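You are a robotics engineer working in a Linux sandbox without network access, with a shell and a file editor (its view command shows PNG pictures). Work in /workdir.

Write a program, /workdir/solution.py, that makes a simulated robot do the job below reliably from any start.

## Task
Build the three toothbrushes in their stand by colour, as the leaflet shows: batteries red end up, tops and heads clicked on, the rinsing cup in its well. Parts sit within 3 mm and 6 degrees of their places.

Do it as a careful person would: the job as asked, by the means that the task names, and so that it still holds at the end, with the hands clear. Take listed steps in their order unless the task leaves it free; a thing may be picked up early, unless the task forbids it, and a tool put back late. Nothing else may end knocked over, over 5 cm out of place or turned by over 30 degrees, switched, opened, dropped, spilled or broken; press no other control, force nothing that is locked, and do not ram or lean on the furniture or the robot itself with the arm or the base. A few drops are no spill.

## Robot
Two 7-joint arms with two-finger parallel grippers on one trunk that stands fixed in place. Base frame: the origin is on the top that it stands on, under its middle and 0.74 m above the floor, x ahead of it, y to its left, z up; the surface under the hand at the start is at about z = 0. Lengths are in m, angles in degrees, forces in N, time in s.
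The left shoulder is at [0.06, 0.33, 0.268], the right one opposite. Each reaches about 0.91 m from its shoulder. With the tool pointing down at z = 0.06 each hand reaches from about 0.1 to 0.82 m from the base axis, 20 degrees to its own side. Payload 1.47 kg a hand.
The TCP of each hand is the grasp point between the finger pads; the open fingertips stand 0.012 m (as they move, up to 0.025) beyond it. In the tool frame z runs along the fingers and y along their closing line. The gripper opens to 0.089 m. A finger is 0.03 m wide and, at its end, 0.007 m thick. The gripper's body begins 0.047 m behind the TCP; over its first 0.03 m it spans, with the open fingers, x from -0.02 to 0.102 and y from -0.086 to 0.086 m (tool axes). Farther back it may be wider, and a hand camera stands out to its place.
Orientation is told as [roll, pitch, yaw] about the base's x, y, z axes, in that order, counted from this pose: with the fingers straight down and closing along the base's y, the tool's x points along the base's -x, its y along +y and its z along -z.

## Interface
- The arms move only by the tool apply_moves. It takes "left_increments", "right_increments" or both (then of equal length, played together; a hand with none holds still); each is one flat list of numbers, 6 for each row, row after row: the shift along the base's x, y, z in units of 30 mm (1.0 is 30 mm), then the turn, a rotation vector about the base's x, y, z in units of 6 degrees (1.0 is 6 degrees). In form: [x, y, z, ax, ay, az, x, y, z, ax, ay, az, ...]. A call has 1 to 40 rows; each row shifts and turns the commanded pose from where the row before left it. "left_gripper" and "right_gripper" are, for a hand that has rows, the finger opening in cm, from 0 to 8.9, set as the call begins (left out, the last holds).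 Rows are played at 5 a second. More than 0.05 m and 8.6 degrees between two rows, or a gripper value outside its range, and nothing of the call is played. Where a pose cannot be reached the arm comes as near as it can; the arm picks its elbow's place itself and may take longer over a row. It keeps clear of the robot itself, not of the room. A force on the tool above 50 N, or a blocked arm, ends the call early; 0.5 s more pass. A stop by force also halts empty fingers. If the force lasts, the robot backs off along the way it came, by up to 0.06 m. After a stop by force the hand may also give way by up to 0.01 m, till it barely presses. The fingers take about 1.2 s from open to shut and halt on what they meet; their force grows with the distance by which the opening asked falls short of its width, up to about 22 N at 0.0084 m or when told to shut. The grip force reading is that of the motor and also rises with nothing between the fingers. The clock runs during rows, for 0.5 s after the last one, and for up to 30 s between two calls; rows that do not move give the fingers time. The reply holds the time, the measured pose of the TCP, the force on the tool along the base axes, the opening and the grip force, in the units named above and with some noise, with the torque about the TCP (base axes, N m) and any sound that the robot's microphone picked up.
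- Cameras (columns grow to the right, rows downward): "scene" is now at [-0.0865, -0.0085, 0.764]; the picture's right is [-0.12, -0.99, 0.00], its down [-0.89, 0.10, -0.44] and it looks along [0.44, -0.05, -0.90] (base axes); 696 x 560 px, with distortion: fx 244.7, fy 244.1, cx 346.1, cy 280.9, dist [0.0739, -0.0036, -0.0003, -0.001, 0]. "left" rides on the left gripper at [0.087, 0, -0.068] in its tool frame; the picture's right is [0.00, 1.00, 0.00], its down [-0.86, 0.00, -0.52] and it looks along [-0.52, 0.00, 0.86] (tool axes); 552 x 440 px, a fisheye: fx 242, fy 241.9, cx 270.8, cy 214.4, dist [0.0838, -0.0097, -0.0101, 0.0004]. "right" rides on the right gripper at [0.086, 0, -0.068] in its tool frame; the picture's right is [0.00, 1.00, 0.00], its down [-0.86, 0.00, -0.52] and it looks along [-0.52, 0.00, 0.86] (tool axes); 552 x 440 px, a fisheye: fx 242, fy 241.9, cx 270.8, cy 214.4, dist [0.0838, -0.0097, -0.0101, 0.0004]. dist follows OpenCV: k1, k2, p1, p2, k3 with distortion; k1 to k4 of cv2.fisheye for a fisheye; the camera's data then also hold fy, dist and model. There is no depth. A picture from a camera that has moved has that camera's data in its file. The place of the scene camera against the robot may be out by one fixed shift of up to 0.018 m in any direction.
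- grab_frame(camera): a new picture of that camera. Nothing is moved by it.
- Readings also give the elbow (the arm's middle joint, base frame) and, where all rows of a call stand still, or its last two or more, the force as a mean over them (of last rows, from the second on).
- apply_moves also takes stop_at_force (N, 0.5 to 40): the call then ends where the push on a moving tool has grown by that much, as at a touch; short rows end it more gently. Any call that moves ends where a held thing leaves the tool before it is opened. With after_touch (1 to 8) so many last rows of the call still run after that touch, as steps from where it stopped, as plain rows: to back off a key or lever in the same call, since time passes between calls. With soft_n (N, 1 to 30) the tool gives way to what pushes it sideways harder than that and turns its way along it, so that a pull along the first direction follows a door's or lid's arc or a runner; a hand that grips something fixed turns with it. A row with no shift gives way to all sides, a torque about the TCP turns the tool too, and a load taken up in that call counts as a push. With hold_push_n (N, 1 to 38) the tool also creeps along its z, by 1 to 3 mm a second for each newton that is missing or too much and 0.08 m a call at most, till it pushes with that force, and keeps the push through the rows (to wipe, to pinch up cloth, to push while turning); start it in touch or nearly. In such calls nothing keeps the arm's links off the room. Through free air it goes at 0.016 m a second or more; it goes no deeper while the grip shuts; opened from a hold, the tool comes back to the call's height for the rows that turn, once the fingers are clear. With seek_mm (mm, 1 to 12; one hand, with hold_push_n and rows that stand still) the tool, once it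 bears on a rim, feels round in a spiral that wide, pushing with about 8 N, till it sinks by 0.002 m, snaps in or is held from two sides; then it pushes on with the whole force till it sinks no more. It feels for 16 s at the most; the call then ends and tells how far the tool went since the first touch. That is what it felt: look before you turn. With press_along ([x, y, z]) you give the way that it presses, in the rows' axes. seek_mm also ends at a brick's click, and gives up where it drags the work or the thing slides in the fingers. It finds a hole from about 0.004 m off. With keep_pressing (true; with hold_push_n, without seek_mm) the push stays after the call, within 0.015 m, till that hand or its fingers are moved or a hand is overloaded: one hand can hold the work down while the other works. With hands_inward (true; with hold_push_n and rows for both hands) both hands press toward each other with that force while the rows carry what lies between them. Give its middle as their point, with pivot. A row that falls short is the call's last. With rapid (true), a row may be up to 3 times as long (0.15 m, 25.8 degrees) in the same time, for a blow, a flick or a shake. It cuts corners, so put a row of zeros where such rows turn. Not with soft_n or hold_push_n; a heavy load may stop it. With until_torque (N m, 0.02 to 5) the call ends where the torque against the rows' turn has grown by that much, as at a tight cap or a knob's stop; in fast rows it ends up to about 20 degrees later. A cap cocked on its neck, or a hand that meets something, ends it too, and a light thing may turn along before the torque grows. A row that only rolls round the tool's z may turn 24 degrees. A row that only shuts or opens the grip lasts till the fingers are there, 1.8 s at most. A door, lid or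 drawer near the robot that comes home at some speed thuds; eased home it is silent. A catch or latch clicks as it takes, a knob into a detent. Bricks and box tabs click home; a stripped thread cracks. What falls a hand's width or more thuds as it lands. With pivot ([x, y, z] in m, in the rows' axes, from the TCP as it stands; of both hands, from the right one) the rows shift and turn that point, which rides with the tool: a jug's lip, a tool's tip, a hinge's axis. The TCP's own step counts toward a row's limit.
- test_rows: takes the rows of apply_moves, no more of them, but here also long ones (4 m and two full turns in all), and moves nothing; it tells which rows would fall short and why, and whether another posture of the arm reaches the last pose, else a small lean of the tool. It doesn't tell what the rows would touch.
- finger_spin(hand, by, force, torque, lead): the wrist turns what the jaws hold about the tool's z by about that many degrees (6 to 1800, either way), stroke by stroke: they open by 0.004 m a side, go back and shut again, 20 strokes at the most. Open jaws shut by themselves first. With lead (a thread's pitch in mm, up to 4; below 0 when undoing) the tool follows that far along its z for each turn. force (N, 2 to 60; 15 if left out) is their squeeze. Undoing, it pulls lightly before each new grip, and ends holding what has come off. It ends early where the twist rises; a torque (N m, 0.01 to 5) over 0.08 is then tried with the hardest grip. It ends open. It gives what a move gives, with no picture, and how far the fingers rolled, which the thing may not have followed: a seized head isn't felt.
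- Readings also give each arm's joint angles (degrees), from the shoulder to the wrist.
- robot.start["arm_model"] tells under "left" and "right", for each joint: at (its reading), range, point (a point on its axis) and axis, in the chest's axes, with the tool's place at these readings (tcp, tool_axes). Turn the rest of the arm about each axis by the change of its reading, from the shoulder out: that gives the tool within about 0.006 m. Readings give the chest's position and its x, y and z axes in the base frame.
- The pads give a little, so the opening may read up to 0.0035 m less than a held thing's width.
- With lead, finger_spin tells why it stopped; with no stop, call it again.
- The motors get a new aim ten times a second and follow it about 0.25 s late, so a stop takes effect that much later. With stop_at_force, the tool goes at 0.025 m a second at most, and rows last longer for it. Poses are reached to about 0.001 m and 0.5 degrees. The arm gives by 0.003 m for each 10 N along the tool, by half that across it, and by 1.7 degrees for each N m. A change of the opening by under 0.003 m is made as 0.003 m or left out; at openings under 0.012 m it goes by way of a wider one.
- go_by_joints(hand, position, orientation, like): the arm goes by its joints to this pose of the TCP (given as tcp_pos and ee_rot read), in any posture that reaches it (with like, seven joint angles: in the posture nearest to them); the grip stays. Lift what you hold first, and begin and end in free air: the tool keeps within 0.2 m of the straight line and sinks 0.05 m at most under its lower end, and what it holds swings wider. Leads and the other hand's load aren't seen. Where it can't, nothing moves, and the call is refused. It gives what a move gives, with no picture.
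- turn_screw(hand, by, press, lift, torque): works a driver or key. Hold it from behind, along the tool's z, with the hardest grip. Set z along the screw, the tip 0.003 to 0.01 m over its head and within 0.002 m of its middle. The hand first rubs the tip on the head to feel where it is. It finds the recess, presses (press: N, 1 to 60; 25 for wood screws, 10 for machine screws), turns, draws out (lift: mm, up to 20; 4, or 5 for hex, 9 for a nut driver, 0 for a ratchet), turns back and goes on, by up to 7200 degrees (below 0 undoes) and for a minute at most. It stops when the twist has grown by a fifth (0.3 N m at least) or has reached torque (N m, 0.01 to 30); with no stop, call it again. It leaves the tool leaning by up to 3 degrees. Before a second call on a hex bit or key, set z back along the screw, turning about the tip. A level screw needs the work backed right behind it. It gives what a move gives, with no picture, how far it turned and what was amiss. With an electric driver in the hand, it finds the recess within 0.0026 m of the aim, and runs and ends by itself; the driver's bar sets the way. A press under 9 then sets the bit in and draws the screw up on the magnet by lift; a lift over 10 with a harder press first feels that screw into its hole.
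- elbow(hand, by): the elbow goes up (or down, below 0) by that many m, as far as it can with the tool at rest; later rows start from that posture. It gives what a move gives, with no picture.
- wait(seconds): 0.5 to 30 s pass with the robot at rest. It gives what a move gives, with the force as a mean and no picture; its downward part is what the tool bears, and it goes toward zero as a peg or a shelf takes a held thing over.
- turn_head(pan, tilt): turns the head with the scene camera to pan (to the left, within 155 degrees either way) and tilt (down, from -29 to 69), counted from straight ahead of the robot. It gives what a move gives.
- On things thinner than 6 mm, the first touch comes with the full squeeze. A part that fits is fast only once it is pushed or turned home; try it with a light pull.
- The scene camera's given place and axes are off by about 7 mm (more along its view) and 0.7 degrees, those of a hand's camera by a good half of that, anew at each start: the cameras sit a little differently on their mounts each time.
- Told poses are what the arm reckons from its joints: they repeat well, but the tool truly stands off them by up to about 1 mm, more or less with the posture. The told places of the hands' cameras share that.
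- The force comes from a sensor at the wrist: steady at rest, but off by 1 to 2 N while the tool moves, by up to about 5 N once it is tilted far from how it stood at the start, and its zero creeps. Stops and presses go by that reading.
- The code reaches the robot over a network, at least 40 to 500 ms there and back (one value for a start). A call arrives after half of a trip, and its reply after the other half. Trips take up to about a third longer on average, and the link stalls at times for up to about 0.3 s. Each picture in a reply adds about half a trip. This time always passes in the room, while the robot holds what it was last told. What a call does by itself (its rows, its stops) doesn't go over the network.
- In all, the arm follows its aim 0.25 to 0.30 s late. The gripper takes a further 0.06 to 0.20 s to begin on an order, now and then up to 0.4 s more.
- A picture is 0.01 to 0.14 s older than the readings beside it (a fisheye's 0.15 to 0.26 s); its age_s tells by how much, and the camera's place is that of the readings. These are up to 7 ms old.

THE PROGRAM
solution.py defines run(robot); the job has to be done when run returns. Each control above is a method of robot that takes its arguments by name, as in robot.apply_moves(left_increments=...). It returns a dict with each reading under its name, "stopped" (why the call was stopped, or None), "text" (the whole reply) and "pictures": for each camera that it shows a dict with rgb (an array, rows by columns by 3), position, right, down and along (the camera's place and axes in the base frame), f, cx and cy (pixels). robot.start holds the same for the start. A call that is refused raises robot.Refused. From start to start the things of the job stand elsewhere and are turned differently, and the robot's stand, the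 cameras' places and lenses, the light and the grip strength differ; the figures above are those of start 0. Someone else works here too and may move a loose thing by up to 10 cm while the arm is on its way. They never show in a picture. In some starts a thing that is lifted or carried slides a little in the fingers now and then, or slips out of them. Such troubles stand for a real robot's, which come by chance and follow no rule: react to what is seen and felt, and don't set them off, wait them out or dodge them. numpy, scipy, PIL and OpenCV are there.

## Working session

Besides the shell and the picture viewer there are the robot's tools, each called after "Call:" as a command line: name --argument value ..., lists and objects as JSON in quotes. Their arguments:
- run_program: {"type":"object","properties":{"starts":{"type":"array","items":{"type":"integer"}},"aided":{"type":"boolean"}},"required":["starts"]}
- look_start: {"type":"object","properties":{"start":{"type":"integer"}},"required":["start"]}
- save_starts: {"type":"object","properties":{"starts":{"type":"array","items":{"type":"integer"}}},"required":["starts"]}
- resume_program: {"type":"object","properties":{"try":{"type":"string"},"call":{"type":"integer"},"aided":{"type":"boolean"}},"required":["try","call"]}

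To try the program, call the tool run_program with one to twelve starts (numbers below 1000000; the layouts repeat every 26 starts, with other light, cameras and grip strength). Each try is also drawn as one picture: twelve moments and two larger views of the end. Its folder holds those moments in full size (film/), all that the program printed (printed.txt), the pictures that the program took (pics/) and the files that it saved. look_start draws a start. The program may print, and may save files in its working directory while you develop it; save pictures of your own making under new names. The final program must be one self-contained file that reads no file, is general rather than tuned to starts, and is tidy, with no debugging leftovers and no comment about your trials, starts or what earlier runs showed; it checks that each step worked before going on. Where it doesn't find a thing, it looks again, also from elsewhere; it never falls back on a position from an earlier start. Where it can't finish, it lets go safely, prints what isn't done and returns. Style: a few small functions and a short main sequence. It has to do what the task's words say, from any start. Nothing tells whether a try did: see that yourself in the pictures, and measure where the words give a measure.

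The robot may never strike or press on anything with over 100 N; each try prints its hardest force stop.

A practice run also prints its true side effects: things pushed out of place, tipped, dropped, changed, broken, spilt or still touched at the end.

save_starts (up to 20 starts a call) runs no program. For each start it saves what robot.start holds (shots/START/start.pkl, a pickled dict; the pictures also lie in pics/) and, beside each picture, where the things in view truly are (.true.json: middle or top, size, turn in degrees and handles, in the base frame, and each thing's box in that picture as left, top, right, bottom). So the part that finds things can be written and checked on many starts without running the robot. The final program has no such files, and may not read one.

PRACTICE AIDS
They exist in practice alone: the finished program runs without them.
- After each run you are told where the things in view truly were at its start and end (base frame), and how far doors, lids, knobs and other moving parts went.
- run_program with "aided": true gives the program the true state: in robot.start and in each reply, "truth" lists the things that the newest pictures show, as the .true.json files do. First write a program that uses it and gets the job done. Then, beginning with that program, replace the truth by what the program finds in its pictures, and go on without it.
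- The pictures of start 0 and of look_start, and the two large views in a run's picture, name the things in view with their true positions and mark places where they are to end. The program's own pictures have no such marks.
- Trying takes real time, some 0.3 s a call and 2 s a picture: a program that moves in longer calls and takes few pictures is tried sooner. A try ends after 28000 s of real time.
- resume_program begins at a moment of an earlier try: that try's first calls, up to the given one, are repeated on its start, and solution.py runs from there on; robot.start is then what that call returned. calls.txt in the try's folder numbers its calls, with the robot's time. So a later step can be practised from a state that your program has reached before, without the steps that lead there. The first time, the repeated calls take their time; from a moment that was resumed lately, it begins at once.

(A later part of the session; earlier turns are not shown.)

```bash
cd /workdir && sed -n 1,460p solution.py
```

```text
"""Builds three toothbrushes in their stand in the leaflet's order, then puts the cup in its well.

Poses are 4 x 4 matrices in the base frame. A part's z is its axis and its button or bristles face -x.
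A hand's z runs from the TCP back to the wrist, its fingers close along y and its camera sits at -x.
"""
from contextlib import suppress
from dataclasses import dataclass
from itertools import product

import cv2
import numpy as np
from numpy.linalg import inv, norm
from scipy.optimize import minimize
from scipy.spatial.transform import Rotation

MM = 0.001


class Setback(Exception):
    """A step did not work, so the robot has to look again."""


# ---------------------------------------------------------------- geometry

def pose(place=(0, 0, 0), yaw=0.0, pitch=0.0):
    (c, cp), (s, sp) = np.cos(np.radians([yaw, pitch])), np.sin(np.radians([yaw, pitch]))
    x, y, z = place
    return np.array([[c * cp, -s, c * sp, x], [s * cp, c, s * sp, y], [-sp, 0, cp, z], [0, 0, 0, 1]])


def put(T, points):
    return points @ T[:3, :3].T + T[:3, 3]


def raised(T, height):
    return pose((0, 0, height)) @ T


def moved(T, step):
    """T after a shift and a turn (rotation vector) about its own origin, both in base axes."""
    T = T.copy()
    T[:3, :3] = Rotation.from_rotvec(step[3:]).as_matrix() @ T[:3, :3]
    T[:3, 3] += step[:3]
    return T


def step_between(A, B):
    return np.r_[B[:3, 3] - A[:3, 3], Rotation.from_matrix(B[:3, :3] @ A[:3, :3].T).as_rotvec()]


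def apart(A, B):
    """The distance between two poses, with a degree counted as nearly two millimetres."""
    return norm(step_between(A, B) * [1, 1, 1, .1, .1, .1])


def yaw_of(T):
    return np.degrees(np.arctan2(-T[0, 1], T[1, 1]))


def pitch_of(T):
    return np.degrees(np.arctan2(-T[2, 0], T[2, 2]))


def wrapped(angle):
    return (angle + 180) % 360 - 180


def unit(v):
    return v / (norm(v, axis=-1, keepdims=True) + 1e-12)


def lathe(*profile, sides=32):
    """Points of a round body about z, from (height, radius) pairs in mm."""
    heights, radii = np.transpose(profile)
    levels = np.union1d(heights, np.arange(heights[0], heights[-1], 10))
    a = np.linspace(0, 2 * np.pi, sides, endpoint=False)
    return np.array([(r * c, r * s, z) for z, r in zip(levels, np.interp(levels, heights, radii))
                     for c, s in zip(np.cos(a), np.sin(a))]) * MM


def lattice(xs, ys, zs):
    return np.array(list(product(xs, ys, zs)), float) * MM


def slab(xs, ys, top):
    """Points on the top and the bottom of a box, from its limits in mm."""
    return lattice(*(np.linspace(a, b, int((b - a) / 10) + 1) for a, b in (xs, ys)), [0, top])


# ---------------------------------------------------------------- the things of the job

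@dataclass(eq=False)
class Kind:
    name: str
    pieces: list                # convex pieces of its outline: (points, colour), None for the part's own colour
    length: float
    width: float
    pinch: float                # how far above its foot the pads take it
    middle: float               # how far above its foot the middle of its coloured body is
    lying: tuple                # height of the middle of its foot, and its pitch, when it lies on the table
    seat: float                 # height of its foot once it is built in
    rim: float                  # height of what it has to pass to get there
    entered: float              # with its foot below this height it is past that rim
    click: float = 0            # the push that clicks it home
    squeeze: float = 1          # by how much at most the fingers are told to close beyond its width
    mark: np.ndarray = None     # white spot that shows its front


def spot(radius, height, *depths):
    """Points of a round spot that faces -x."""
    across = np.linspace(-radius, radius, 9)
    points = lattice(np.negative(depths), across, across)
    return points[norm(points[:, 1:], axis=1) <= radius * MM] + [0, 0, height * MM]


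GRIP = Kind('grip', [(lathe((0, 12.8), (25, 14.8), (66, 14.8)), None),
                     (lathe((66, 11.7), (72, 11.7), (74, 10.3)), None)],
            length=.074, width=.0296, pinch=.055, middle=.036, lying=(.0148, 90), seat=.010, rim=.030, entered=.017)
BATTERY = Kind('battery', [(lathe((0, 7), (31, 7)), 'black'), (lathe((31, 7), (49, 7)), 'shiny red')],
               length=.050, width=.014, pinch=.050, middle=.040, lying=(.007, 90), seat=.046, rim=.084, entered=.065)
TOP = Kind('top', [(lathe((0, 14.7), (15, 14.6), (30, 14.2), (42, 13.2), (52, 10.7), (58, 8.2), (58.7, 6.4)), None)],
           length=.074, width=.029, pinch=.035, middle=.029, lying=(.016, 94), seat=.076, rim=.097, entered=.0805,
           click=24, mark=spot(4.5, 33, 14.2))
HEAD = Kind('head', [(lathe((0, 7.5), (14, 7.2), (32, 4.1)), None), (lathe((32, 4.1), (44, 3.3), (60, 3.3)), None),
                     (put(pose((0, 0, .066), pitch=90), lathe((-3, 6.9), (1, 6.9), (4.5, 5.8))), None)],
            length=.073, width=.014, pinch=.034, middle=.029, lying=(.0075, 90), seat=.134, rim=.1495, entered=.147,
            click=18, mark=spot(6, 66, 5, 8, 11))
CROWN = [(lathe((32, 4.1), (44, 2.1), (60, 2.1)), (1, 0)),     # a head's neck, disc and bristles as the cameras show them
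         (put(pose((0, 0, .0664), pitch=90), lathe((-3, 6.2), (2.5, 6.2), (3.5, 5.2))), (1, 0)),
         (put(pose((0, 0, .0664), pitch=90), lathe((-10.2, 6.5), (-3, 6.5))), (0, 1))]
CUP = Kind('cup', [(lathe((0, 22.7), (80, 29.1), (82, 27.8)), None)],
           length=.082, width=.058, pinch=.065, middle=.041, lying=(.0227, 85.5), seat=.010, rim=.030, entered=.016, squeeze=.0055)

COLOURS = ('blue', 'pink', 'green')
WELLS = {'blue': .06, 'pink': 0, 'green': -.06, 'yellow': -.128}       # along the stand's y; its front faces -x
RINGS = [(lathe((30, 22.2), sides=48) + [0, WELLS[colour], 0], colour) for colour in COLOURS]
STAND = slab((-52, 43), (-168.5, 94), 30)
BLOCK = slab((-50, 50), (-85, 85), 15)
DECK = .032         # no higher than this are the stand and the block's pegs
PEG = .018          # height of a head's foot on its peg
LEAFLET = np.r_[put(pose(pitch=27), lattice([0], range(-210, 211, 15), range(0, 301, 15))),
                put(pose(pitch=27), lattice(range(15, 70, 15), [-210, 210], range(150, 301, 15))),
                lattice(range(60, 200, 15), [-210, 210], range(0, 100, 15))]


@dataclass(eq=False)
class Part:
    kind: Kind
    colour: str
    pose: np.ndarray = None     # None while it is not known where it is
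    handled: bool = False
    lost: bool = False          # its pose is in doubt after a setback
    clicked: bool = False
    built: bool = False

    def __str__(self):
        return f'{self.colour} {self.kind.name}' + ' (red end up)' * (self.kind is BATTERY)

    @property
    def pieces(self):
        return [(points, colour or self.colour) for points, colour in self.kind.pieces]

    @property
    def tint(self):
        return 'red' if self.kind is BATTERY else self.colour

    @property
    def points(self):
        mark = [] if self.kind.mark is None else [self.kind.mark[::7]]
        return np.concatenate([points[::3] for points, _ in self.pieces] + mark + [[[0, 0, self.kind.length]]])


# ---------------------------------------------------------------- seeing

TABLE_RGB = np.array([.59, .50, .37], np.float32)
HUES = {'blue': (195, 250, .12), 'green': (72, 160, .22), 'pink': (325, 374, .27), 'red': (356, 378, .58),
        'yellow': (37, 58, .66), 'wood': (18, 33, .5)}      # hue from, hue to, least saturation
CELL = 3 * MM
GRID = np.stack(np.meshgrid(np.arange(0, .72, CELL), np.arange(-.63, .63, CELL), [0], indexing='ij'), -1)[:, :, 0]


def sample(image, pixels):
    flat = pixels.reshape(len(pixels), -1, 2).astype(np.float32)
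    return cv2.remap(image, flat, None, cv2.INTER_LINEAR).reshape(pixels.shape[:-1] + image.shape[2:])


class View:
    """A hand camera's picture, colour-balanced on the table. mount is that camera's measured error of place."""

    def __init__(self, picture, mount):
        self.picture, self.mount, self.masks = picture, mount, {}
        self.told = pose(picture['position'])
        self.told[:3, :3] = Rotation.from_matrix(np.c_[picture['right'], picture['down'], picture['along']]).as_matrix()
        rgb = picture['rgb'].astype(np.float32)
        table = sample(rgb, self.pixels(GRID[30:180:4, 20:-20:4])).reshape(-1, 3)
        table = table[table[:, 0] > .5 * np.percentile(table[:, 0], 98)]
        gain = TABLE_RGB / np.median(table, axis=0)
        self.rgb = np.minimum(rgb * gain, 255 * gain.min())     # so that glare stays white
        self.hue, self.saturation, self.value = cv2.split(cv2.cvtColor(cv2.GaussianBlur(self.rgb, (0, 0), .7), cv2.COLOR_RGB2HSV))

    @property
    def frame(self):
        return self.told @ self.mount

    def project(self, rays):
        lens = self.picture
        side = norm(rays[..., :2], axis=-1) + 1e-12
        angle = np.minimum(np.arctan2(side, rays[..., 2]), 1.45)
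        scale = angle * np.polyval([*lens['dist'][::-1], 1], angle ** 2) / side
        return rays[..., :2] * scale[..., None] * [lens['f'], lens['fy']] + [lens['cx'], lens['cy']]

    def pixels(self, points):
        return self.project(put(inv(self.frame), points))

    def mask(self, colour):
        if colour not in self.masks:
            chroma = self.saturation * self.value
            if colour == 'dark':
                mask = (self.value < .27) & (chroma < .075)
            elif colour == 'black':     # a battery's glossy sleeve, which mirrors the table
                around = cv2.medianBlur(np.uint8(np.clip(self.value, 0, 1) * 255), 51) / 255
                mask = (self.mask('dark') > 0) | (self.value < .72 * around) & (self.mask('shiny red') == 0)
            elif colour == 'shiny red':
                mask = self.mask('red') + self.mask('pink') > 0
            elif colour == 'open':      # not hidden by the hand, the lens's rim or a part
                mask = sum(self.mask(other) for other in ('dark', *WELLS)) == 0
                mask[int(self.picture['cy']) + 165:] = False
            elif colour == 'white':
                mask = (self.saturation < .26) & (self.value > .3)
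            else:
                low, high, least = HUES[colour]
                mask = ((self.hue - low) % 360 < high - low) & (self.saturation > least) & (chroma > .03)
            self.masks[colour] = mask.astype(np.float32)
        return self.masks[colour]


def shares(views, points, *colours):
    """Per colour and point, the share of the views with a free sight of the point that show the colour there."""
    hits = seen = 0
    for view in views:
        pixels = view.pixels(points)
        steepness = np.maximum(unit(view.frame[:3, 3] - points)[..., 2], 0) ** 2
        free, *found = (sample(view.mask(colour), pixels) for colour in ('open', *colours))
        hits, seen = hits + steepness * np.array(found), seen + steepness * np.maximum(found, free)
    return hits / np.maximum(seen, .08 * len(views))


def outline(pieces, T):
    """Per convex piece at T (camera axes): the points of its silhouette that others leave free, and the normals there."""
    bodies = [put(T, points) for points, _ in pieces]
    axis = unit(np.concatenate(bodies).mean(0))
    plane = np.linalg.svd(axis[None])[2][1:]
    plane[1] = np.cross(axis, plane[0])

    def flat(points):
        return points @ plane.T / np.maximum(points @ axis, 1e-3)[:, None]

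    rims = [body[cv2.convexHull(flat(body).astype(np.float32) * 1e3, returnPoints=False)[:, 0]] for body in bodies]
    for i, rim in enumerate(rims):
        ahead = np.roll(rim, -1, 0)
        along = np.r_[0, np.cumsum(norm(unit(ahead) - unit(rim), axis=1))]
        count = int(np.clip(along[-1] / .007, 4, 100))
        spots = np.interp(np.linspace(0, along[-1], count, endpoint=False), along, np.arange(len(along)))
        edge, part = spots.astype(int), spots[:, None] % 1
        points, normals = rim[edge] * (1 - part) + ahead[edge] * part, unit(np.cross(ahead[edge], rim[edge]))
        free = np.ones(len(points), bool)
        for j, other in enumerate(rims):
            if j > i or j < i and pieces[j][1] == pieces[i][1]:
                free &= ((unit(points) + .002 * normals) @ np.cross(np.roll(other, -1, 0), other).T > 0).any(1)
        yield points[free], normals[free]


def edges(view, pieces, T, reach, floor):
    """Outline points and normals (camera axes) in free sight, and how many pixels farther out the real edge lies."""
    found, f = [np.zeros((0, 7))], view.picture['f']
    local = inv(view.frame) @ T
    steps = np.arange(-1, 1.001, 1 / np.ceil(2 * max(2, reach * f / norm(local[:3, 3])) + 4))
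    steps *= len(steps) // 2 / 2
    middles = (steps[1:] + steps[:-1]) / 2
    for (points, normals), (_, colour) in zip(outline(pieces, local), pieces):
        if not len(points):
            continue
        pixels = view.project(unit(points)[:, None] + normals[:, None] * steps[:, None] / f)
        inside = sample(view.mask(colour), pixels) > .5
        nearness = np.where(inside[:, :-1] & ~inside[:, 1:] & (abs(middles) < steps[-1] - 2), abs(middles), np.inf)
        window = np.clip(nearness.argmin(1)[:, None] + np.arange(-4, 5), 0, len(middles) - 1)
        change = np.diff(sample(view.rgb, pixels), axis=1)[np.arange(len(points))[:, None], window]
        slope = np.maximum((change * unit(change.sum(1))[:, None]).sum(2), 0) ** 2 + 1e-12
        offset = np.where(np.isfinite(nearness.min(1)), (slope * middles[window]).sum(1) / slope.sum(1), np.inf)
        outside = len(steps) // 2 + 5
        clear = (sample(view.mask('open'), pixels[:, outside]) > .5) | inside[:, outside]
        keep = (clear | np.isfinite(offset)) & (put(view.frame, points)[:, 2] > floor)
        found.append(np.c_[points, normals, offset][keep])
    found = np.concatenate(found)
    return found[:, :3], found[:, 3:6], found[:, 6]


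def on_table(shift=10 * MM, turn=0):
    """Freedoms for fit: likely steps (shift, rotation vector) of a thing that rests on something."""
    return np.diag([shift, shift, 0, 0, 0, np.radians(turn)])


def fit(views, pieces, T, freedoms, floor=-1, reaches=(9, 6, 3, 2), calibrate=False):
    """Moves T until the outline lies on the edges in the views; also gives the share of the outline that does.

    With calibrate, the mount of the camera that took the views is fitted too.
    """
    play = np.diag([4 * MM, 4 * MM, 8 * MM, .005, .005, .005]) * calibrate
    total, match = np.zeros(len(freedoms) + 6), 0
    for reach in reaches:
        rows, offsets, scales = [], [], []
        for view in views:
            points, normals, offset = edges(view, pieces, T, reach * MM, floor)
            scale = view.picture['f'] / norm(points, axis=1)
            outward = normals @ view.frame[:3, :3].T
            by_thing = np.c_[outward, np.cross(put(view.frame, points) - T[:3, 3], outward)] @ freedoms.T
            rows.append(np.c_[by_thing, -np.c_[normals, np.cross(points, normals)] @ play] * scale[:, None])
            offsets.append(offset)
            scales.append(scale)
        rows, offsets, scales = map(np.concatenate, (rows, offsets, scales))
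        hit, step = np.isfinite(offsets), np.zeros(len(total))
        for _ in range(4):
            weighted = rows[hit].T / (1 + ((offsets - rows @ step) / np.maximum(scales * reach * MM / 4, .6))[hit] ** 2)
            step = np.linalg.solve(weighted @ rows[hit] + np.eye(len(step)), weighted @ offsets[hit] - total)
        total += step
        T = moved(T, step[:-6] @ freedoms)
        views[0].mount[:] = views[0].mount @ moved(np.eye(4), step[-6:] @ play)
        match = np.sum(abs(offsets - rows @ step) < np.maximum(1, scales * .8 * MM)) / max(len(offsets), 25)
    return T, match


# ---------------------------------------------------------------- finding

def best_match(layers, yaws):
    """The place and yaw where templates fit maps of the table best. layers: (map, template points, weight)."""
    best, half = (-np.inf, None), 90
    for yaw in yaws:
        total = 0
        for chart, points, weight in layers:
            kernel = np.zeros((2 * half + 1,) * 2, np.float32)
            cells = np.round(put(pose(yaw=yaw), points)[:, :2] / CELL).astype(int) + half
            np.add.at(kernel, tuple(cells.T), weight / len(points))
            total = total + cv2.filter2D(chart.astype(np.float32), -1, kernel, borderType=cv2.BORDER_CONSTANT)
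        if total.max() > best[0]:
            best = total.max(), pose(GRID.reshape(-1, 3)[total.argmax()], yaw)
    return best


def find_box(views, box, colour):
    """The pose of the stand or the block (but for a half turn), or None."""
    chart, = shares(views, GRID + box.max(0) * [0, 0, 1], colour)
    outward = np.sign(box - box.mean(0))
    border = ((box == box.min(0)) | (box == box.max(0)))[:, :2].any(1)
    layers = [(chart, box, 1), (chart, (box - 5 * MM * outward)[border], 1), (chart, (box + 8 * MM * outward)[border], -1)]
    score, T = best_match(layers, range(0, 180, 3))
    return fit(views, [(box, colour)], T, on_table(turn=3))[0] if score > 1 else None


def find_stand(views):
    def ringed(T):
        return sum(shares(views, put(T, .9 * ring + .1 * ring.mean(0)), colour).mean() for ring, colour in RINGS)

    T = find_box(views, STAND, 'white')
    return None if T is None else max(T, T @ pose(STAND.mean(0) * [2, 2, 0], 180), key=ringed)


def find_leaflet(views):
    white, = shares(views, GRID, 'white')
    foot = lattice(range(4, 60, 8), range(-205, 206, 10), [0])
    front = lattice([-5, -12, -20], range(-205, 206, 10), [0])
    sides = lattice(range(4, 40, 4), [-225, -215, 215, 225], [0])
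    score, T = best_match([(white, foot, 1), (white, front, -.7), (white, sides, -.3)], range(-40, 41, 2))
    return T if score > .45 else None


def filled(views, part, poses, size=.5):
    """For each pose, how much of the part's core (its body scaled by size) shows in its colours."""
    parts = []
    for points, colour in part.pieces:
        core = size * points[::max(1, len(points) // 47)] + (1 - size) * points.mean(0)
        parts.append(shares(views, np.array([put(T, core) for T in poses]), colour)[0].mean(1))
    return np.mean(parts, axis=0)


def blobs(chart):
    count, _, stats, middles = cv2.connectedComponentsWithStats((chart > .6).astype(np.uint8))
    return [GRID[0, 0] + np.r_[middles[i, ::-1], 0] * CELL for i in range(1, count) if stats[i, cv2.CC_STAT_AREA] > 2]


def upright(T):
    return T[2, 2] > .99


def slope_of(T):
    """The heading of a part's axis and its angle from the vertical."""
    return np.degrees([np.arctan2(T[1, 2], T[0, 2]), np.arccos(np.clip(T[2, 2], -1, 1))])


def sloped_pose(kind, middle, yaw, pitch):
    """A part by the place of its coloured middle and the slope of its axis. A top's button then faces sideways."""
    return pose(middle, yaw, pitch) @ pose((0, 0, -kind.middle), -90)


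def lying_pose(kind, place, yaw):
    height, pitch = kind.lying
    return sloped_pose(kind, (*place[:2], height + kind.middle * np.cos(np.radians(pitch))), yaw, pitch)


def refit(views, part, T, reaches=(9, 6, 3, 2)):
    """Fits a resting part near T. The score is 1 if both its edges and its inside show as they should."""
    floor = DECK if T[2, 3] > 5 * MM and upright(T) else -1
    T, match = fit(views, part.pieces, T, on_table(turn=0 if upright(T) else 15), floor, reaches)
    return T, match * min(1, filled(views, part, [T])[0] / .6)


def guesses(views, part, high, low, loose):
    for place in filter(loose, blobs(high)):
        for foot in (0, PEG) if part.kind is HEAD else (0,):
            yield pose(place + [0, 0, foot])
    for place in filter(loose, blobs(low)):
        poses = [lying_pose(part.kind, place, yaw) for yaw in range(0, 360, 15)]
        best = filled(views, part, poses, size=1).argmax()
        yield from (poses[best], poses[best - 12])


def overlap(a, b):
    axes = [put(T, np.outer(np.linspace(.15, .65, 6), [0, 0, part.kind.length])) for part, T in (a, b)]
    return norm(axes[0][:, None] - axes[1], axis=2).min() < .3 * (a[0].kind.width + b[0].kind.width)


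def find_parts(views, parts, loose):
    """Sets the poses of the parts that are found at places that loose() accepts, and None for the others."""
    tints = sorted({part.tint for part in parts})
    high, low = (dict(zip(tints, shares(views, GRID + [0, 0, z * MM], *tints))) for z in (42, 9))
    found = []
    for part in {(part.kind, part.tint): part for part in parts}.values():
        for T in guesses(views, part, high[part.tint], low[part.tint], loose):
            if filled(views, part, [T])[0] > .3:
                found.append((*refit(views, part, T, (13, 9, 6, 3, 2)), part))
    taken = []
    for part in parts:
        part.pose = None
    for T, score, like in sorted(found, key=lambda entry: -entry[1]):
        part = next((p for p in parts if p.pose is None and (p.kind, p.tint) == (like.kind, like.tint)), None)
        if part and score > .35 and not any(overlap((part, T), other) for other in taken):
            taken.append((part, T))
            part.pose = faced(views, part, T)[0] if upright(T) else T


def find_fallen(views, part, free):
    """The best pose and its score for a part at any height and slope, where free() accepts the points of its axis."""
    kind, chance, best = part.kind, np.random.default_rng(0), (None, 0)
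    axis = np.outer(np.linspace(.1, .8, 5), [0, 0, kind.length])
    layers = [GRID + [0, 0, z * MM] for z in (9, 25, 42, 68)]
    for place in blobs(np.max([shares(views, layer, part.tint)[0] * free(layer) for layer in layers], axis=0)):
        cells = lattice(range(-39, 40, 3), range(-39, 40, 3), range(6, 82, 3)) + place
        cells = cells[(shares(views, cells, part.tint)[0] > .75) & free(cells)]
        if len(cells) < 25:
            continue
        tries = np.c_[chance.choice(cells, 900), chance.uniform(0, 360, 900), np.degrees(np.arccos(chance.uniform(-.7, 1, 900)))]
```

```bash
cd /workdir && sed -n 460,900p solution.py
```

```text
        tries = np.c_[chance.choice(cells, 900), chance.uniform(0, 360, 900), np.degrees(np.arccos(chance.uniform(-.7, 1, 900)))]
        for spread in (3, 2, 1, 0):
            poses = np.array([sloped_pose(kind, middle, yaw, pitch) for *middle, yaw, pitch in tries])
            score = filled(views, part, poses, size=1) * free(np.array([put(T, axis) for T in poses])).mean(1)
            leaders = tries[np.argsort(-score)[:15]]
            tries = np.repeat(leaders, 20, axis=0) + chance.normal(0, spread, (300, 5)) * [MM, MM, MM, 3, 3]
        *middle, yaw, pitch = leaders[0]
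        for start in (sloped_pose(kind, middle, yaw, pitch), sloped_pose(kind, middle, yaw + 180, 180 - pitch)):
            freedoms = np.r_[np.eye(3, 6) * 10 * MM, np.c_[np.zeros((2, 3)), start[:3, :2].T] * .25]
            T, match = fit(views, part.pieces, start, freedoms, reaches=(9, 6, 4, 3, 2))
            T = sloped_pose(kind, put(T, np.array([0, 0, kind.middle])), *slope_of(T) * [1, not upright(T)])
            score = match * min(1, filled(views, part, [T])[0] / .6)
            if score > best[1] and free(put(T, axis)).all() and norm(T[:3, 3] - start[:3, 3]) < .025:
                best = T, score
    return best


def faced(views, part, T):
    """T turned about its axis so that the button or bristles are where the views show them, and how well they show."""
    if part.kind.mark is None:
        return T, 0
    turns = np.arange(-180, 180, 1.0)
    poses = np.array([T @ pose(yaw=turn) for turn in turns])
    marks = np.array([put(P, part.kind.mark) for P in poses])
    beside = 1.15 * np.ptp(part.kind.mark[:, 2]) * T[:3, 2]
    hits = seen = 0
    for view in views:
        sight = view.frame[:3, 3] - marks.mean(1)
        facing = np.clip((unit(sight) * -poses[:, :3, 0]).sum(1) * 3, 0, 1) / norm(sight, axis=1) ** 2
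        weight = facing * (sample(view.value, view.pixels(marks)) > .05).mean(1)
        pale = 1 - view.mask(part.colour) if part.kind is TOP else view.rgb.min(2) * (view.saturation < .36)
        on, above, below = (sample(pale, view.pixels(marks + shift)).mean(1) for shift in (0, beside, -beside))
        hits, seen = hits + weight * (on - (above + below) / 2), seen + weight
    score = hits / np.maximum(seen, .3 * np.max(seen) + 1e-9)
    peak = np.maximum(score - .6 * score.max(), 0) * (abs(wrapped(turns - turns[score.argmax()])) < 60)
    return T @ pose(yaw=np.angle(peak @ np.exp(1j * np.radians(turns)), deg=True)), score.max()


def crown_faced(view, T):
    """A standing head's pose turned so that a drawing of its crown is most like the view, and how like it that is."""
    middle = put(T, CROWN[1][0].mean(0)[None])
    half = int(17 * MM * view.picture['f'] / norm(middle - view.frame[:3, 3]))
    corner, size = view.pixels(middle)[0].round() - half, (2 * half + 1,) * 2
    rgb = cv2.getRectSubPix(view.rgb, size, tuple(corner + half)).reshape(-1, 3)
    tones = rgb / (rgb.sum(1, keepdims=True) + .05)

    def unlike(guess):
        canvas = np.zeros((*np.multiply(size, 8), 2), np.float32)
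        pieces = [(put(T @ pose(yaw=guess[0]), points), paint) for points, paint in CROWN]
        for points, paint in sorted(pieces, key=lambda piece: -norm(piece[0].mean(0) - view.frame[:3, 3])):
            pixels = (view.pixels(points) - corner - guess[1:]) * 8 + 3.5
            cv2.fillConvexPoly(canvas, cv2.convexHull(np.int32(pixels * 16)), paint, shift=4)
        drawing = cv2.GaussianBlur(cv2.resize(canvas, size, interpolation=cv2.INTER_AREA), (0, 0), .8).reshape(-1, 2)
        drawing = np.c_[drawing, 1 - drawing.sum(1)]
        body, bristles, _ = paints = np.linalg.lstsq(drawing, tones, rcond=None)[0]
        return (drawing @ paints - tones).var(0).sum() / tones.var(0).sum() + (np.ptp(bristles) > .6 * np.ptp(body))

    def refined(start):
        simplex = start + np.r_[np.zeros((1, 3)), np.diag([10, 2, 2])]
        return minimize(unlike, start, method='Nelder-Mead', options={'initial_simplex': simplex, 'xatol': .1, 'fatol': 1})

    shifts = np.linspace(-.3, .3, 5) * half
    starts = sorted(np.array(list(product(range(0, 360, 30), shifts, shifts))), key=unlike)
    best = min(map(refined, starts[:5]), key=lambda result: result.fun)
    return T @ pose(yaw=best.x[0]), 1 - best.fun


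# ---------------------------------------------------------------- the hands

WRIST = np.array([0, 0, .247])
OPEN = .088
ROBOT = np.concatenate([lathe((0, 65), (12, 65), (13, 50), (330, 50), sides=12) + [.06, y, 0] for y in (.33, -.33)]
                       + [lathe((0, 44), (60, 44), sides=12), lattice(range(-40, 66, 15), [-25, 0, 25], [70, 110]),
                          lattice([-20, 10], [-25, 0, 25], range(110, 280, 20))])
ROOM = np.array([.78, -.70])                # the walls ahead and to the right begin no nearer than this


def fingertips(opening):
    return np.interp(opening, [.03, .05, .089], [.025, .0226, .012])


def hand_boxes(opening):
    """Boxes (lowest corner, highest corner) that hold the half of the hand at y > 0."""
    pad, tip = opening / MM / 2, fingertips(opening) / MM
    out, bend, up = (np.interp(pad, [0, 15, 29, 44.5], link) for link in ([51, 65, 76, 87], [31, 32, 39, 48], [37, 43, 52, 66]))
    ys = np.linspace(pad + 13, out, 6)
    zs = np.interp((ys[1:] + ys[:-1]) / 2, [ys[0], pad + 30, out], [42 - tip, bend, up])
    return MM * np.array([[(-15, pad, -tip), (15, pad + 9, 45 - tip)],
                          [(-15, pad, 10 - tip), (15, pad + 13, 45 - tip)],
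                          *([(-9, inner, z), (9, outer, up + 24)] for inner, outer, z in zip([pad, *ys[1:]], ys[1:], zs)),
                          [(-33, 0, 47), (22, 53, 80)],
                          [(-37, 0, 70), (37, 53, 150)],
                          [(30, 0, 82), (56, 17, 122)],
                          [(-111, 0, 80), (-76, 14, 100)],
                          [(-100, 0, 67), (-76, 14, 80)],
                          [(-90, 0, 85), (-37, 14, 125)],
                          [(-42, 0, 150), (42, 42, 200)],
                          [(-95, 0, 205), (95, 125, 290)]])


def crowding(T, boxes, obstacles):
    """0 where the boxes at T have plenty of room, more the nearer they come to things, infinite where they touch."""
    local = put(inv(T), obstacles[norm(obstacles - put(T, WRIST / 2), axis=1) < .24])
    local[:, 1] = abs(local[:, 1])
    beyond = np.maximum(np.maximum(boxes[:, 0] - local[:, None], local[:, None] - boxes[:, 1]), 0)
    corners = put(T, boxes[:, list(product((0, 1), repeat=3)), [0, 1, 2]].reshape(-1, 8, 3))
    room = np.minimum(ROOM[0] - corners[..., 0], corners[..., 1] - ROOM[1]).min(1)
    gaps = np.minimum(np.sqrt((beyond ** 2).sum(2).min(0, initial=1)), room)
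    gaps[2:] = np.minimum(gaps[2:], corners[2:, :, 2].min(1))
    return np.inf if min(gaps.min(), corners[..., 2].min()) < 1.5 * MM else np.sum(np.maximum(1 - gaps / (25 * MM), 0) ** 3) * 3


def rows_along(start, path, stride=np.inf, turn=np.inf):
    rows = []
    for A, B in zip([start] + path, path):
        step = step_between(A, B)
        count = int(np.ceil(max(norm(step[:3]) / stride, np.degrees(norm(step[3:])) / turn, 1)))
        rows += [np.r_[step[:3] / .03, np.degrees(step[3:]) / 6] / count] * count
    return rows


class Arm:
    """An arm's kinematics. It works with its third joint at zero, which keeps the elbow up and off the walls."""

    def __init__(self, start, side):
        model, chest = start['arm_model'][side], start['chest position']
        self.sign = 1 if side == 'left' else -1
        self.zero, self.range = np.array(model['at']), np.transpose(model['range'])
        self.points, self.axes = np.add(model['point'], chest), unit(np.array(model['axis']))
        self.shoulder, self.home = self.points[1], pose(np.add(model['tcp'], chest))
        self.home[:3, :3] = Rotation.from_matrix(np.transpose(model['tool_axes']) * [-1, 1, -1]).as_matrix()

    def chain(self, joints):
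        """The hand's pose, and each joint's place and axis."""
        T, places, axes = np.eye(4), [], []
        turns = Rotation.from_rotvec(self.axes * (joints - self.zero)[:, None], degrees=True).as_matrix()
        for point, axis, turn in zip(self.points, self.axes, turns):
            places.append(put(T, point))
            axes.append(T[:3, :3] @ axis)
            T = T @ np.r_[np.c_[turn, point - turn @ point], [[0, 0, 0, 1]]]
        return T @ self.home, np.array(places), np.array(axes)

    def posture(self, T):
        """The joint angles that put the hand at T, or None."""
        joints = np.array([-self.sign * self.bearing(T), -20, 0, 110, 0, 80, self.twist(T)])
        for _ in range(30):
            H, places, axes = self.chain(joints)
            if apart(H, T) < .1 * MM:
                joints[6] = wrapped(joints[6])
                free = np.all(joints > self.range[0] + 3) and np.all(joints < self.range[1] - 3)
                return joints if free and joints[5] > 5 and places[3, 1] > ROOM[1] + .09 else None
            jacobian = np.c_[np.cross(axes, H[:3, 3] - places), axes].T * (np.arange(7) != 2)
            step = np.degrees(np.linalg.pinv(jacobian) @ step_between(H, T))
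            joints += step * min(1, 20 / abs(step).max())

    def bearing(self, T):
        x, y, _ = put(T, WRIST) - self.shoulder
        return np.degrees(np.arctan2(y, x))

    def twist(self, T):
        """About how far the wrist is wound from the middle of its range."""
        return wrapped(self.sign * (yaw_of(T) - self.bearing(T)) - 180)

    def effort(self, T):
        """How awkward a pose is: for the wrist, for the arm's reach and for its room beside the other arm."""
        arm, twist = put(T, WRIST) - self.shoulder, abs(self.twist(T))
        if twist > 168 or norm(arm[:2]) < .15 or norm(arm) > .70:
            return np.inf
        outward = -T[:2, 2] @ unit(arm[:2])     # pointing outward straightens the wrist, where it may flip over
        wrist_room, tip_room = norm(np.array([put(T, WRIST), T[:3, 3]])[:, :2] - self.shoulder[:2] * [1, -1], axis=1)
        strains = [(twist - 130) / 30, (.27 - norm(arm[:2])) / .045, (norm(arm) - .55) / .06,
                   (outward - .25) / .15, (.34 - wrist_room) / .04, (.26 - tip_room) / .02]
        return np.sum(np.maximum(strains, 0) ** 2) + (pitch_of(T) / 35) ** 2


class Hand:
    def __init__(self, robot, side):
        self.robot, self.side, self.arm = robot, side, Arm(robot.start, side)
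        self.rest = pose((.30, .50 * self.arm.sign, .32), 150 * self.arm.sign)
        self.aloft = pose((.24, .20 * self.arm.sign, .60), 145 * self.arm.sign)     # turns the shoulder's bulge away
        self.mount = np.eye(4)
        self.load = self.hold = None    # the part it holds, and that part's pose in the hand
        self.read(robot.start)

    def read(self, reply):
        """Takes in a call's readings and tells why the call was stopped, if it was."""
        self.pose = pose(reply[f'{self.side}_tcp_pos'])
        self.pose[:3, :3] = Rotation.from_euler('xyz', reply[f'{self.side}_ee_rot'], degrees=True).as_matrix()
        self.opening, self.joints = reply[f'{self.side}_opening'], reply[f'{self.side}_joint angles']
        self.support = reply[f'{self.side}_wrist_force'][2]
        if self.load and any(sound in str(reply.get('heard')) for sound in ('snap', 'click')):
            self.load.clicked = True
        if self.load and (self.opening < self.load.kind.width / 3 or 'left the tool' in str(reply['stopped'])):
            part, self.load, part.pose = self.load, None, None
            raise Setback(f'the {part} slipped out of the fingers')
        return reply['stopped']

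    def look(self):
        self.read(self.robot.wait(seconds=.5))
        return View(self.robot.grab_frame(camera=self.side)['pictures'][self.side], self.mount)

    @property
    def held(self):
        return self.pose @ self.hold

    def check_load(self, slide=5 * MM, shift=.5 * MM):
        """Measures in a picture how the held part has slid in the fingers, and gives that picture."""
        view, closing, freedoms = self.look(), self.pose[:3, 1], np.zeros((3, 6))
        freedoms[:, :3] = [0, 0, slide], 2 * MM * closing, shift * np.cross(closing, [0, 0, 1])
        T, match = fit([view], self.load.pieces, self.held, freedoms, self.load.kind.rim, (12, 8, 5, 3, 2))
        if match < .25:
            raise Setback(f'the {self.load} does not sit in the fingers as it should')
        self.hold = inv(self.pose) @ T
        return view

    def can_follow(self, path):
        increments = {f'{self.side}_increments': np.ravel(rows_along(self.pose, path)).tolist()}
        try:
            return 'every row is in reach' in self.robot.test_rows(**increments)['text']
        except self.robot.Refused:
            return False

    def play(self, T=None, stride=.045, still=0, **options):
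        """Moves straight to T, stays for so many rows, and tells why it was stopped if it was."""
        rows = rows_along(self.pose, [] if T is None else [T], stride, 8.4) + [np.zeros(6)] * still
        return self.read(self.robot.apply_moves(**{f'{self.side}_increments': np.ravel(rows[:40]).tolist()}, **options))

    def move(self, T, slack=5 * MM, **options):
        """Moves straight through free air."""
        if self.play(T, **options) or apart(self.pose, T) > slack:
            raise Setback(f'the {self.side} hand did not get where it was going')

    def swing(self, goal):
        """Goes to these joint angles in hops so short that the robot takes them directly; by rows where it declines."""
        hops = int(abs(goal - self.joints)[:6].max() / 65) + 1
        for joints in np.linspace(self.joints, goal, hops + 1)[1:]:
            path = [self.arm.chain(between)[0] for between in np.linspace(self.joints, joints, 9)[1:]]
            position, angles = path[-1][:3, 3], Rotation.from_matrix(path[-1][:3, :3]).as_euler('xyz', degrees=True)
            try:
                if self.read(self.robot.go_by_joints(hand=self.side, position=position.tolist(),
                                                     orientation=angles.tolist(), like=joints.tolist())):
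                    raise Setback(f'the {self.side} arm was stopped on its way')
            except self.robot.Refused:
                for T in path:
                    self.move(T)

    def line_up(self, T):
        """Brings the foot of the held part as exactly as can be to where it is with the hand at T."""
        self.move(T, still=1)
        for _ in range(4):
            miss = (T @ self.hold - self.held)[:3, 3] * [1, 1, 0]
            if norm(miss) < .4 * MM:
                break
            self.move(pose(.8 * miss) @ self.pose, still=1)

    def lift(self, height):
        self.move(raised(self.pose, height), slack=12 * MM, stride=.02)

    def lower(self, depth, force):
        """Goes down by depth or till it meets something, and tells whether it did."""
        return bool(self.play(raised(self.pose, -depth), stride=2 * MM, stop_at_force=force))

    def press(self, force, **options):
        self.play(still=14, hold_push_n=force, press_along=[0, 0, -1], **options)

    def ease(self, unloaded):
        """Rises till the hand no longer presses on anything."""
        for _ in range(5):
            if self.support - unloaded < 2:
                break
            self.play(raised(self.pose, .3 * MM * (self.support - unloaded)), still=2)

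    def set_opening(self, opening):
        self.play(still=4, **{f'{self.side}_gripper': round(opening * 100, 2)})


# ---------------------------------------------------------------- the bench: what is where, and ways across it

HOVER = .07
CRUISE = .18        # at this height the hand and its load pass over any loose part
ANY_SIDE = range(-150, 181, 30)
OUTLOOKS = [(.34, .36, 30), (.36, .06, 0), (.36, .14, 130), (.32, .42, 190)]        # x, y, yaw of the left hand
OTHER_OUTLOOKS = [(.44, .44, 90), (.42, .20, 50), (.26, .10, 70), (.30, .22, 220)]


def covers(T, points, place):
    """Whether places lie over or under a thing at T, if that is known."""
    local = put(inv(T), place) if T is not None else place + np.inf
    return np.all(((points.min(0) < local) & (local < points.max(0)))[..., :2], axis=-1)


def boxes_of(opening, part=None, hold=None):
    if part is None:
        return hand_boxes(opening)
    points = put(hold, part.points)
    return np.r_[hand_boxes(opening), [[points.min(0) * [1, 0, 1], points.max(0)]]]


def cheapest(options, count):
    return [option for option in sorted(options, key=lambda option: option[0])[:count] if option[0] < np.inf]


class Bench:
    def __init__(self, robot):
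        self.hands = [Hand(robot, 'left'), Hand(robot, 'right')]
        self.parts = [Part(kind, colour) for kind in (GRIP, BATTERY, TOP, HEAD) for colour in COLOURS]
        self.parts.append(Part(CUP, 'yellow'))
        self.stand = self.block = self.leaflet = None
        self.pegs = {}

    def seat(self, part):
        return self.stand @ pose((0, WELLS[part.colour], part.kind.seat))

    def resting(self, *but):
        """The parts that are not held and whose poses are known, with these poses."""
        return [(part, self.seat(part) if part.built else part.pose) for part in self.parts
                if part.pose is not None and part not in but and all(part is not hand.load for hand in self.hands)]

    def obstacles(self, *but):
        things = [(self.stand, STAND), (self.block, BLOCK), (self.leaflet, LEAFLET)]
        things += [(T, np.array([[0, 0, DECK - PEG]])) for T in self.pegs.values()]
        things += [(T, part.points) for part, T in self.resting(*but)]
        return np.concatenate([ROBOT] + [put(T, points) for T, points in things if T is not None])

    def way(self, hand, A, B, boxes):
        """Poses from above A to above B as the arm swings, at the lowest height with room to spare; or None."""
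        obstacles, options = self.obstacles(), []
        for height in np.arange(CRUISE, .41, .02):
            ends = [hand.arm.posture(raised(T, max(height - T[2, 3], 0))) for T in (A, B)]
            if all(joints is not None for joints in ends):
                path = [hand.arm.chain(joints)[0] for joints in np.linspace(*ends, 31)]
                worst = max(min(crowding(T, boxes, obstacles), 99) + 50 * max(CRUISE - .01 - T[2, 3], 0) for T in path)
                options.append((worst + 3 * height, path))
                if worst < .05:
                    break
        return min(options, key=lambda option: option[0])[1] if options else None

    def can_visit(self, hand, *stops):
        """Whether the arm can go from stop to stop. Each is a pose and the boxes of the hand on its way there."""
        path = [hand.pose]
        for T, boxes in stops:
            way = None if hand.arm.posture(T) is None else self.way(hand, path[-1], T, boxes)
            if way is None:
                return False
            path += way[::2] + [T]
        return hand.can_follow(path[1:])

    def travel(self, hand, T):
        way = self.way(hand, hand.pose, T, boxes_of(hand.opening, hand.load, hand.hold))
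        if way is None:
            raise Setback(f'the {hand.side} arm finds no way')
        if apart(hand.pose, way[0]) > 4 * MM:
            hand.move(way[0])
        hand.swing(hand.arm.posture(way[-1]))
        if apart(hand.pose, T) > 4 * MM:
            hand.move(T)

    def park(self):
        """Takes the empty hands out of each other's way, the lower one first, and opens them."""
        for hand in sorted(self.hands, key=lambda hand: hand.pose[2, 3]):
            if apart(hand.pose, hand.rest) > 4 * MM:
                self.travel(hand, hand.rest)
            if hand.opening < OPEN - 4 * MM:
                hand.set_opening(OPEN)

    def make_room(self, T):
        """Raises the arm that stands next to T, so that the other one fits by."""
        hand = min(self.hands, key=lambda hand: norm(hand.arm.shoulder - T[:3, 3]))
        self.travel(hand, hand.aloft)

    def look_round(self, outlooks):
        views = []
        for hand in self.hands:
            for x, y, yaw in outlooks:
                self.travel(hand, pose((x, y * hand.arm.sign, .30), yaw * hand.arm.sign))
                views.append(hand.look())
            self.park()
        return views

    def look_at(self, T, turns=(0, -15, 15, -30, 30, -50, 50), backs=(.05, 0, -.04)):
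        """A close view of a place from its -x side, or by the least of these turns away from it that a hand manages."""
        obstacles, boxes, options = self.obstacles(), hand_boxes(OPEN), []
        for turn, back, height in product(turns, backs, (.12, .16, .20, .24)):
            outlook = pose(T[:3, 3], yaw_of(T) + turn) @ pose((-back, 0, height))
            cost = crowding(outlook, boxes, obstacles) + (turn / 15) ** 2 + 25 * (height - back)
            options += [(cost + hand.arm.effort(outlook), hand, outlook) for hand in self.hands]
        for _, hand, outlook in cheapest(options, 15):
            if self.can_visit(hand, (outlook, boxes)):
                self.travel(hand, outlook)
                view = hand.look()
                self.park()
                return view
        raise Setback('no hand gets a close look')

    def calibrate(self, views):
        """Measures how each hand's camera sits on its mount, from the stand's rings seen from several sides."""
        for hand in reversed(self.hands):
            own = [view for view in views if view.mount is hand.mount]
            for twist, height, ahead in ((230, .2, 0), (140, .14, .03), (50, .14, -.03), (50, .22, .05)):
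                T = pose(self.stand[:3, 3], hand.arm.bearing(self.stand) + hand.arm.sign * twist) @ pose((ahead, 0, height))
                while crowding(T, hand_boxes(hand.opening), self.obstacles()) > .1 and T[2, 3] < .3:
                    T = raised(T, .02)
                if self.can_visit(hand, (T, hand_boxes(hand.opening))):
                    self.travel(hand, T)
                    own.append(hand.look())
            self.park()
            self.stand, _ = fit(own, RINGS, self.stand, on_table(turn=5), reaches=(12, 9, 6, 3, 2, 2), calibrate=True)

    def find_fixtures(self, views):
        found = find_stand(views), find_box(views, BLOCK, 'wood'), find_leaflet(views)
        self.stand, self.block, self.leaflet = (old if new is None else new for new, old
                                                in zip(found, (self.stand, self.block, self.leaflet)))

    def find_loose_parts(self, views):
        def loose(place):
            return not (covers(self.stand, STAND, place) or covers(self.leaflet, LEAFLET, place))

        find_parts(views, [part for part in self.parts if not part.built], loose)
        for part in filter(self.on_peg, self.parts):
            part.pose = self.pegs[part] = part.pose @ pose(yaw=(yaw_of(self.block) - yaw_of(part.pose) + 90) % 180 - 90)

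    def on_peg(self, part):
        """Whether a head is still as it was put on the block, square to it."""
        T = None if part.handled else part.pose
        return T is not None and T[2, 3] == PEG and covers(self.block, BLOCK, T[:3, 3])

    def get_ready(self):
        """Finds the stand, measures the cameras by it and then finds everything."""
        for hand in self.hands:
            hand.play(raised(hand.pose, .37 - hand.pose[2, 3]))
        for hand in self.hands:
            hand.swing(hand.arm.posture(hand.rest))
        views = []
        for outlooks in (OUTLOOKS, OTHER_OUTLOOKS):
            if any(T is None for T in (self.stand, self.block, self.leaflet)):
                views += self.look_round(outlooks)
                self.find_fixtures(views)
        if self.stand is None:
            raise Setback('the stand is nowhere to be seen')
        self.find_loose_parts(views)
        self.calibrate(views)
```

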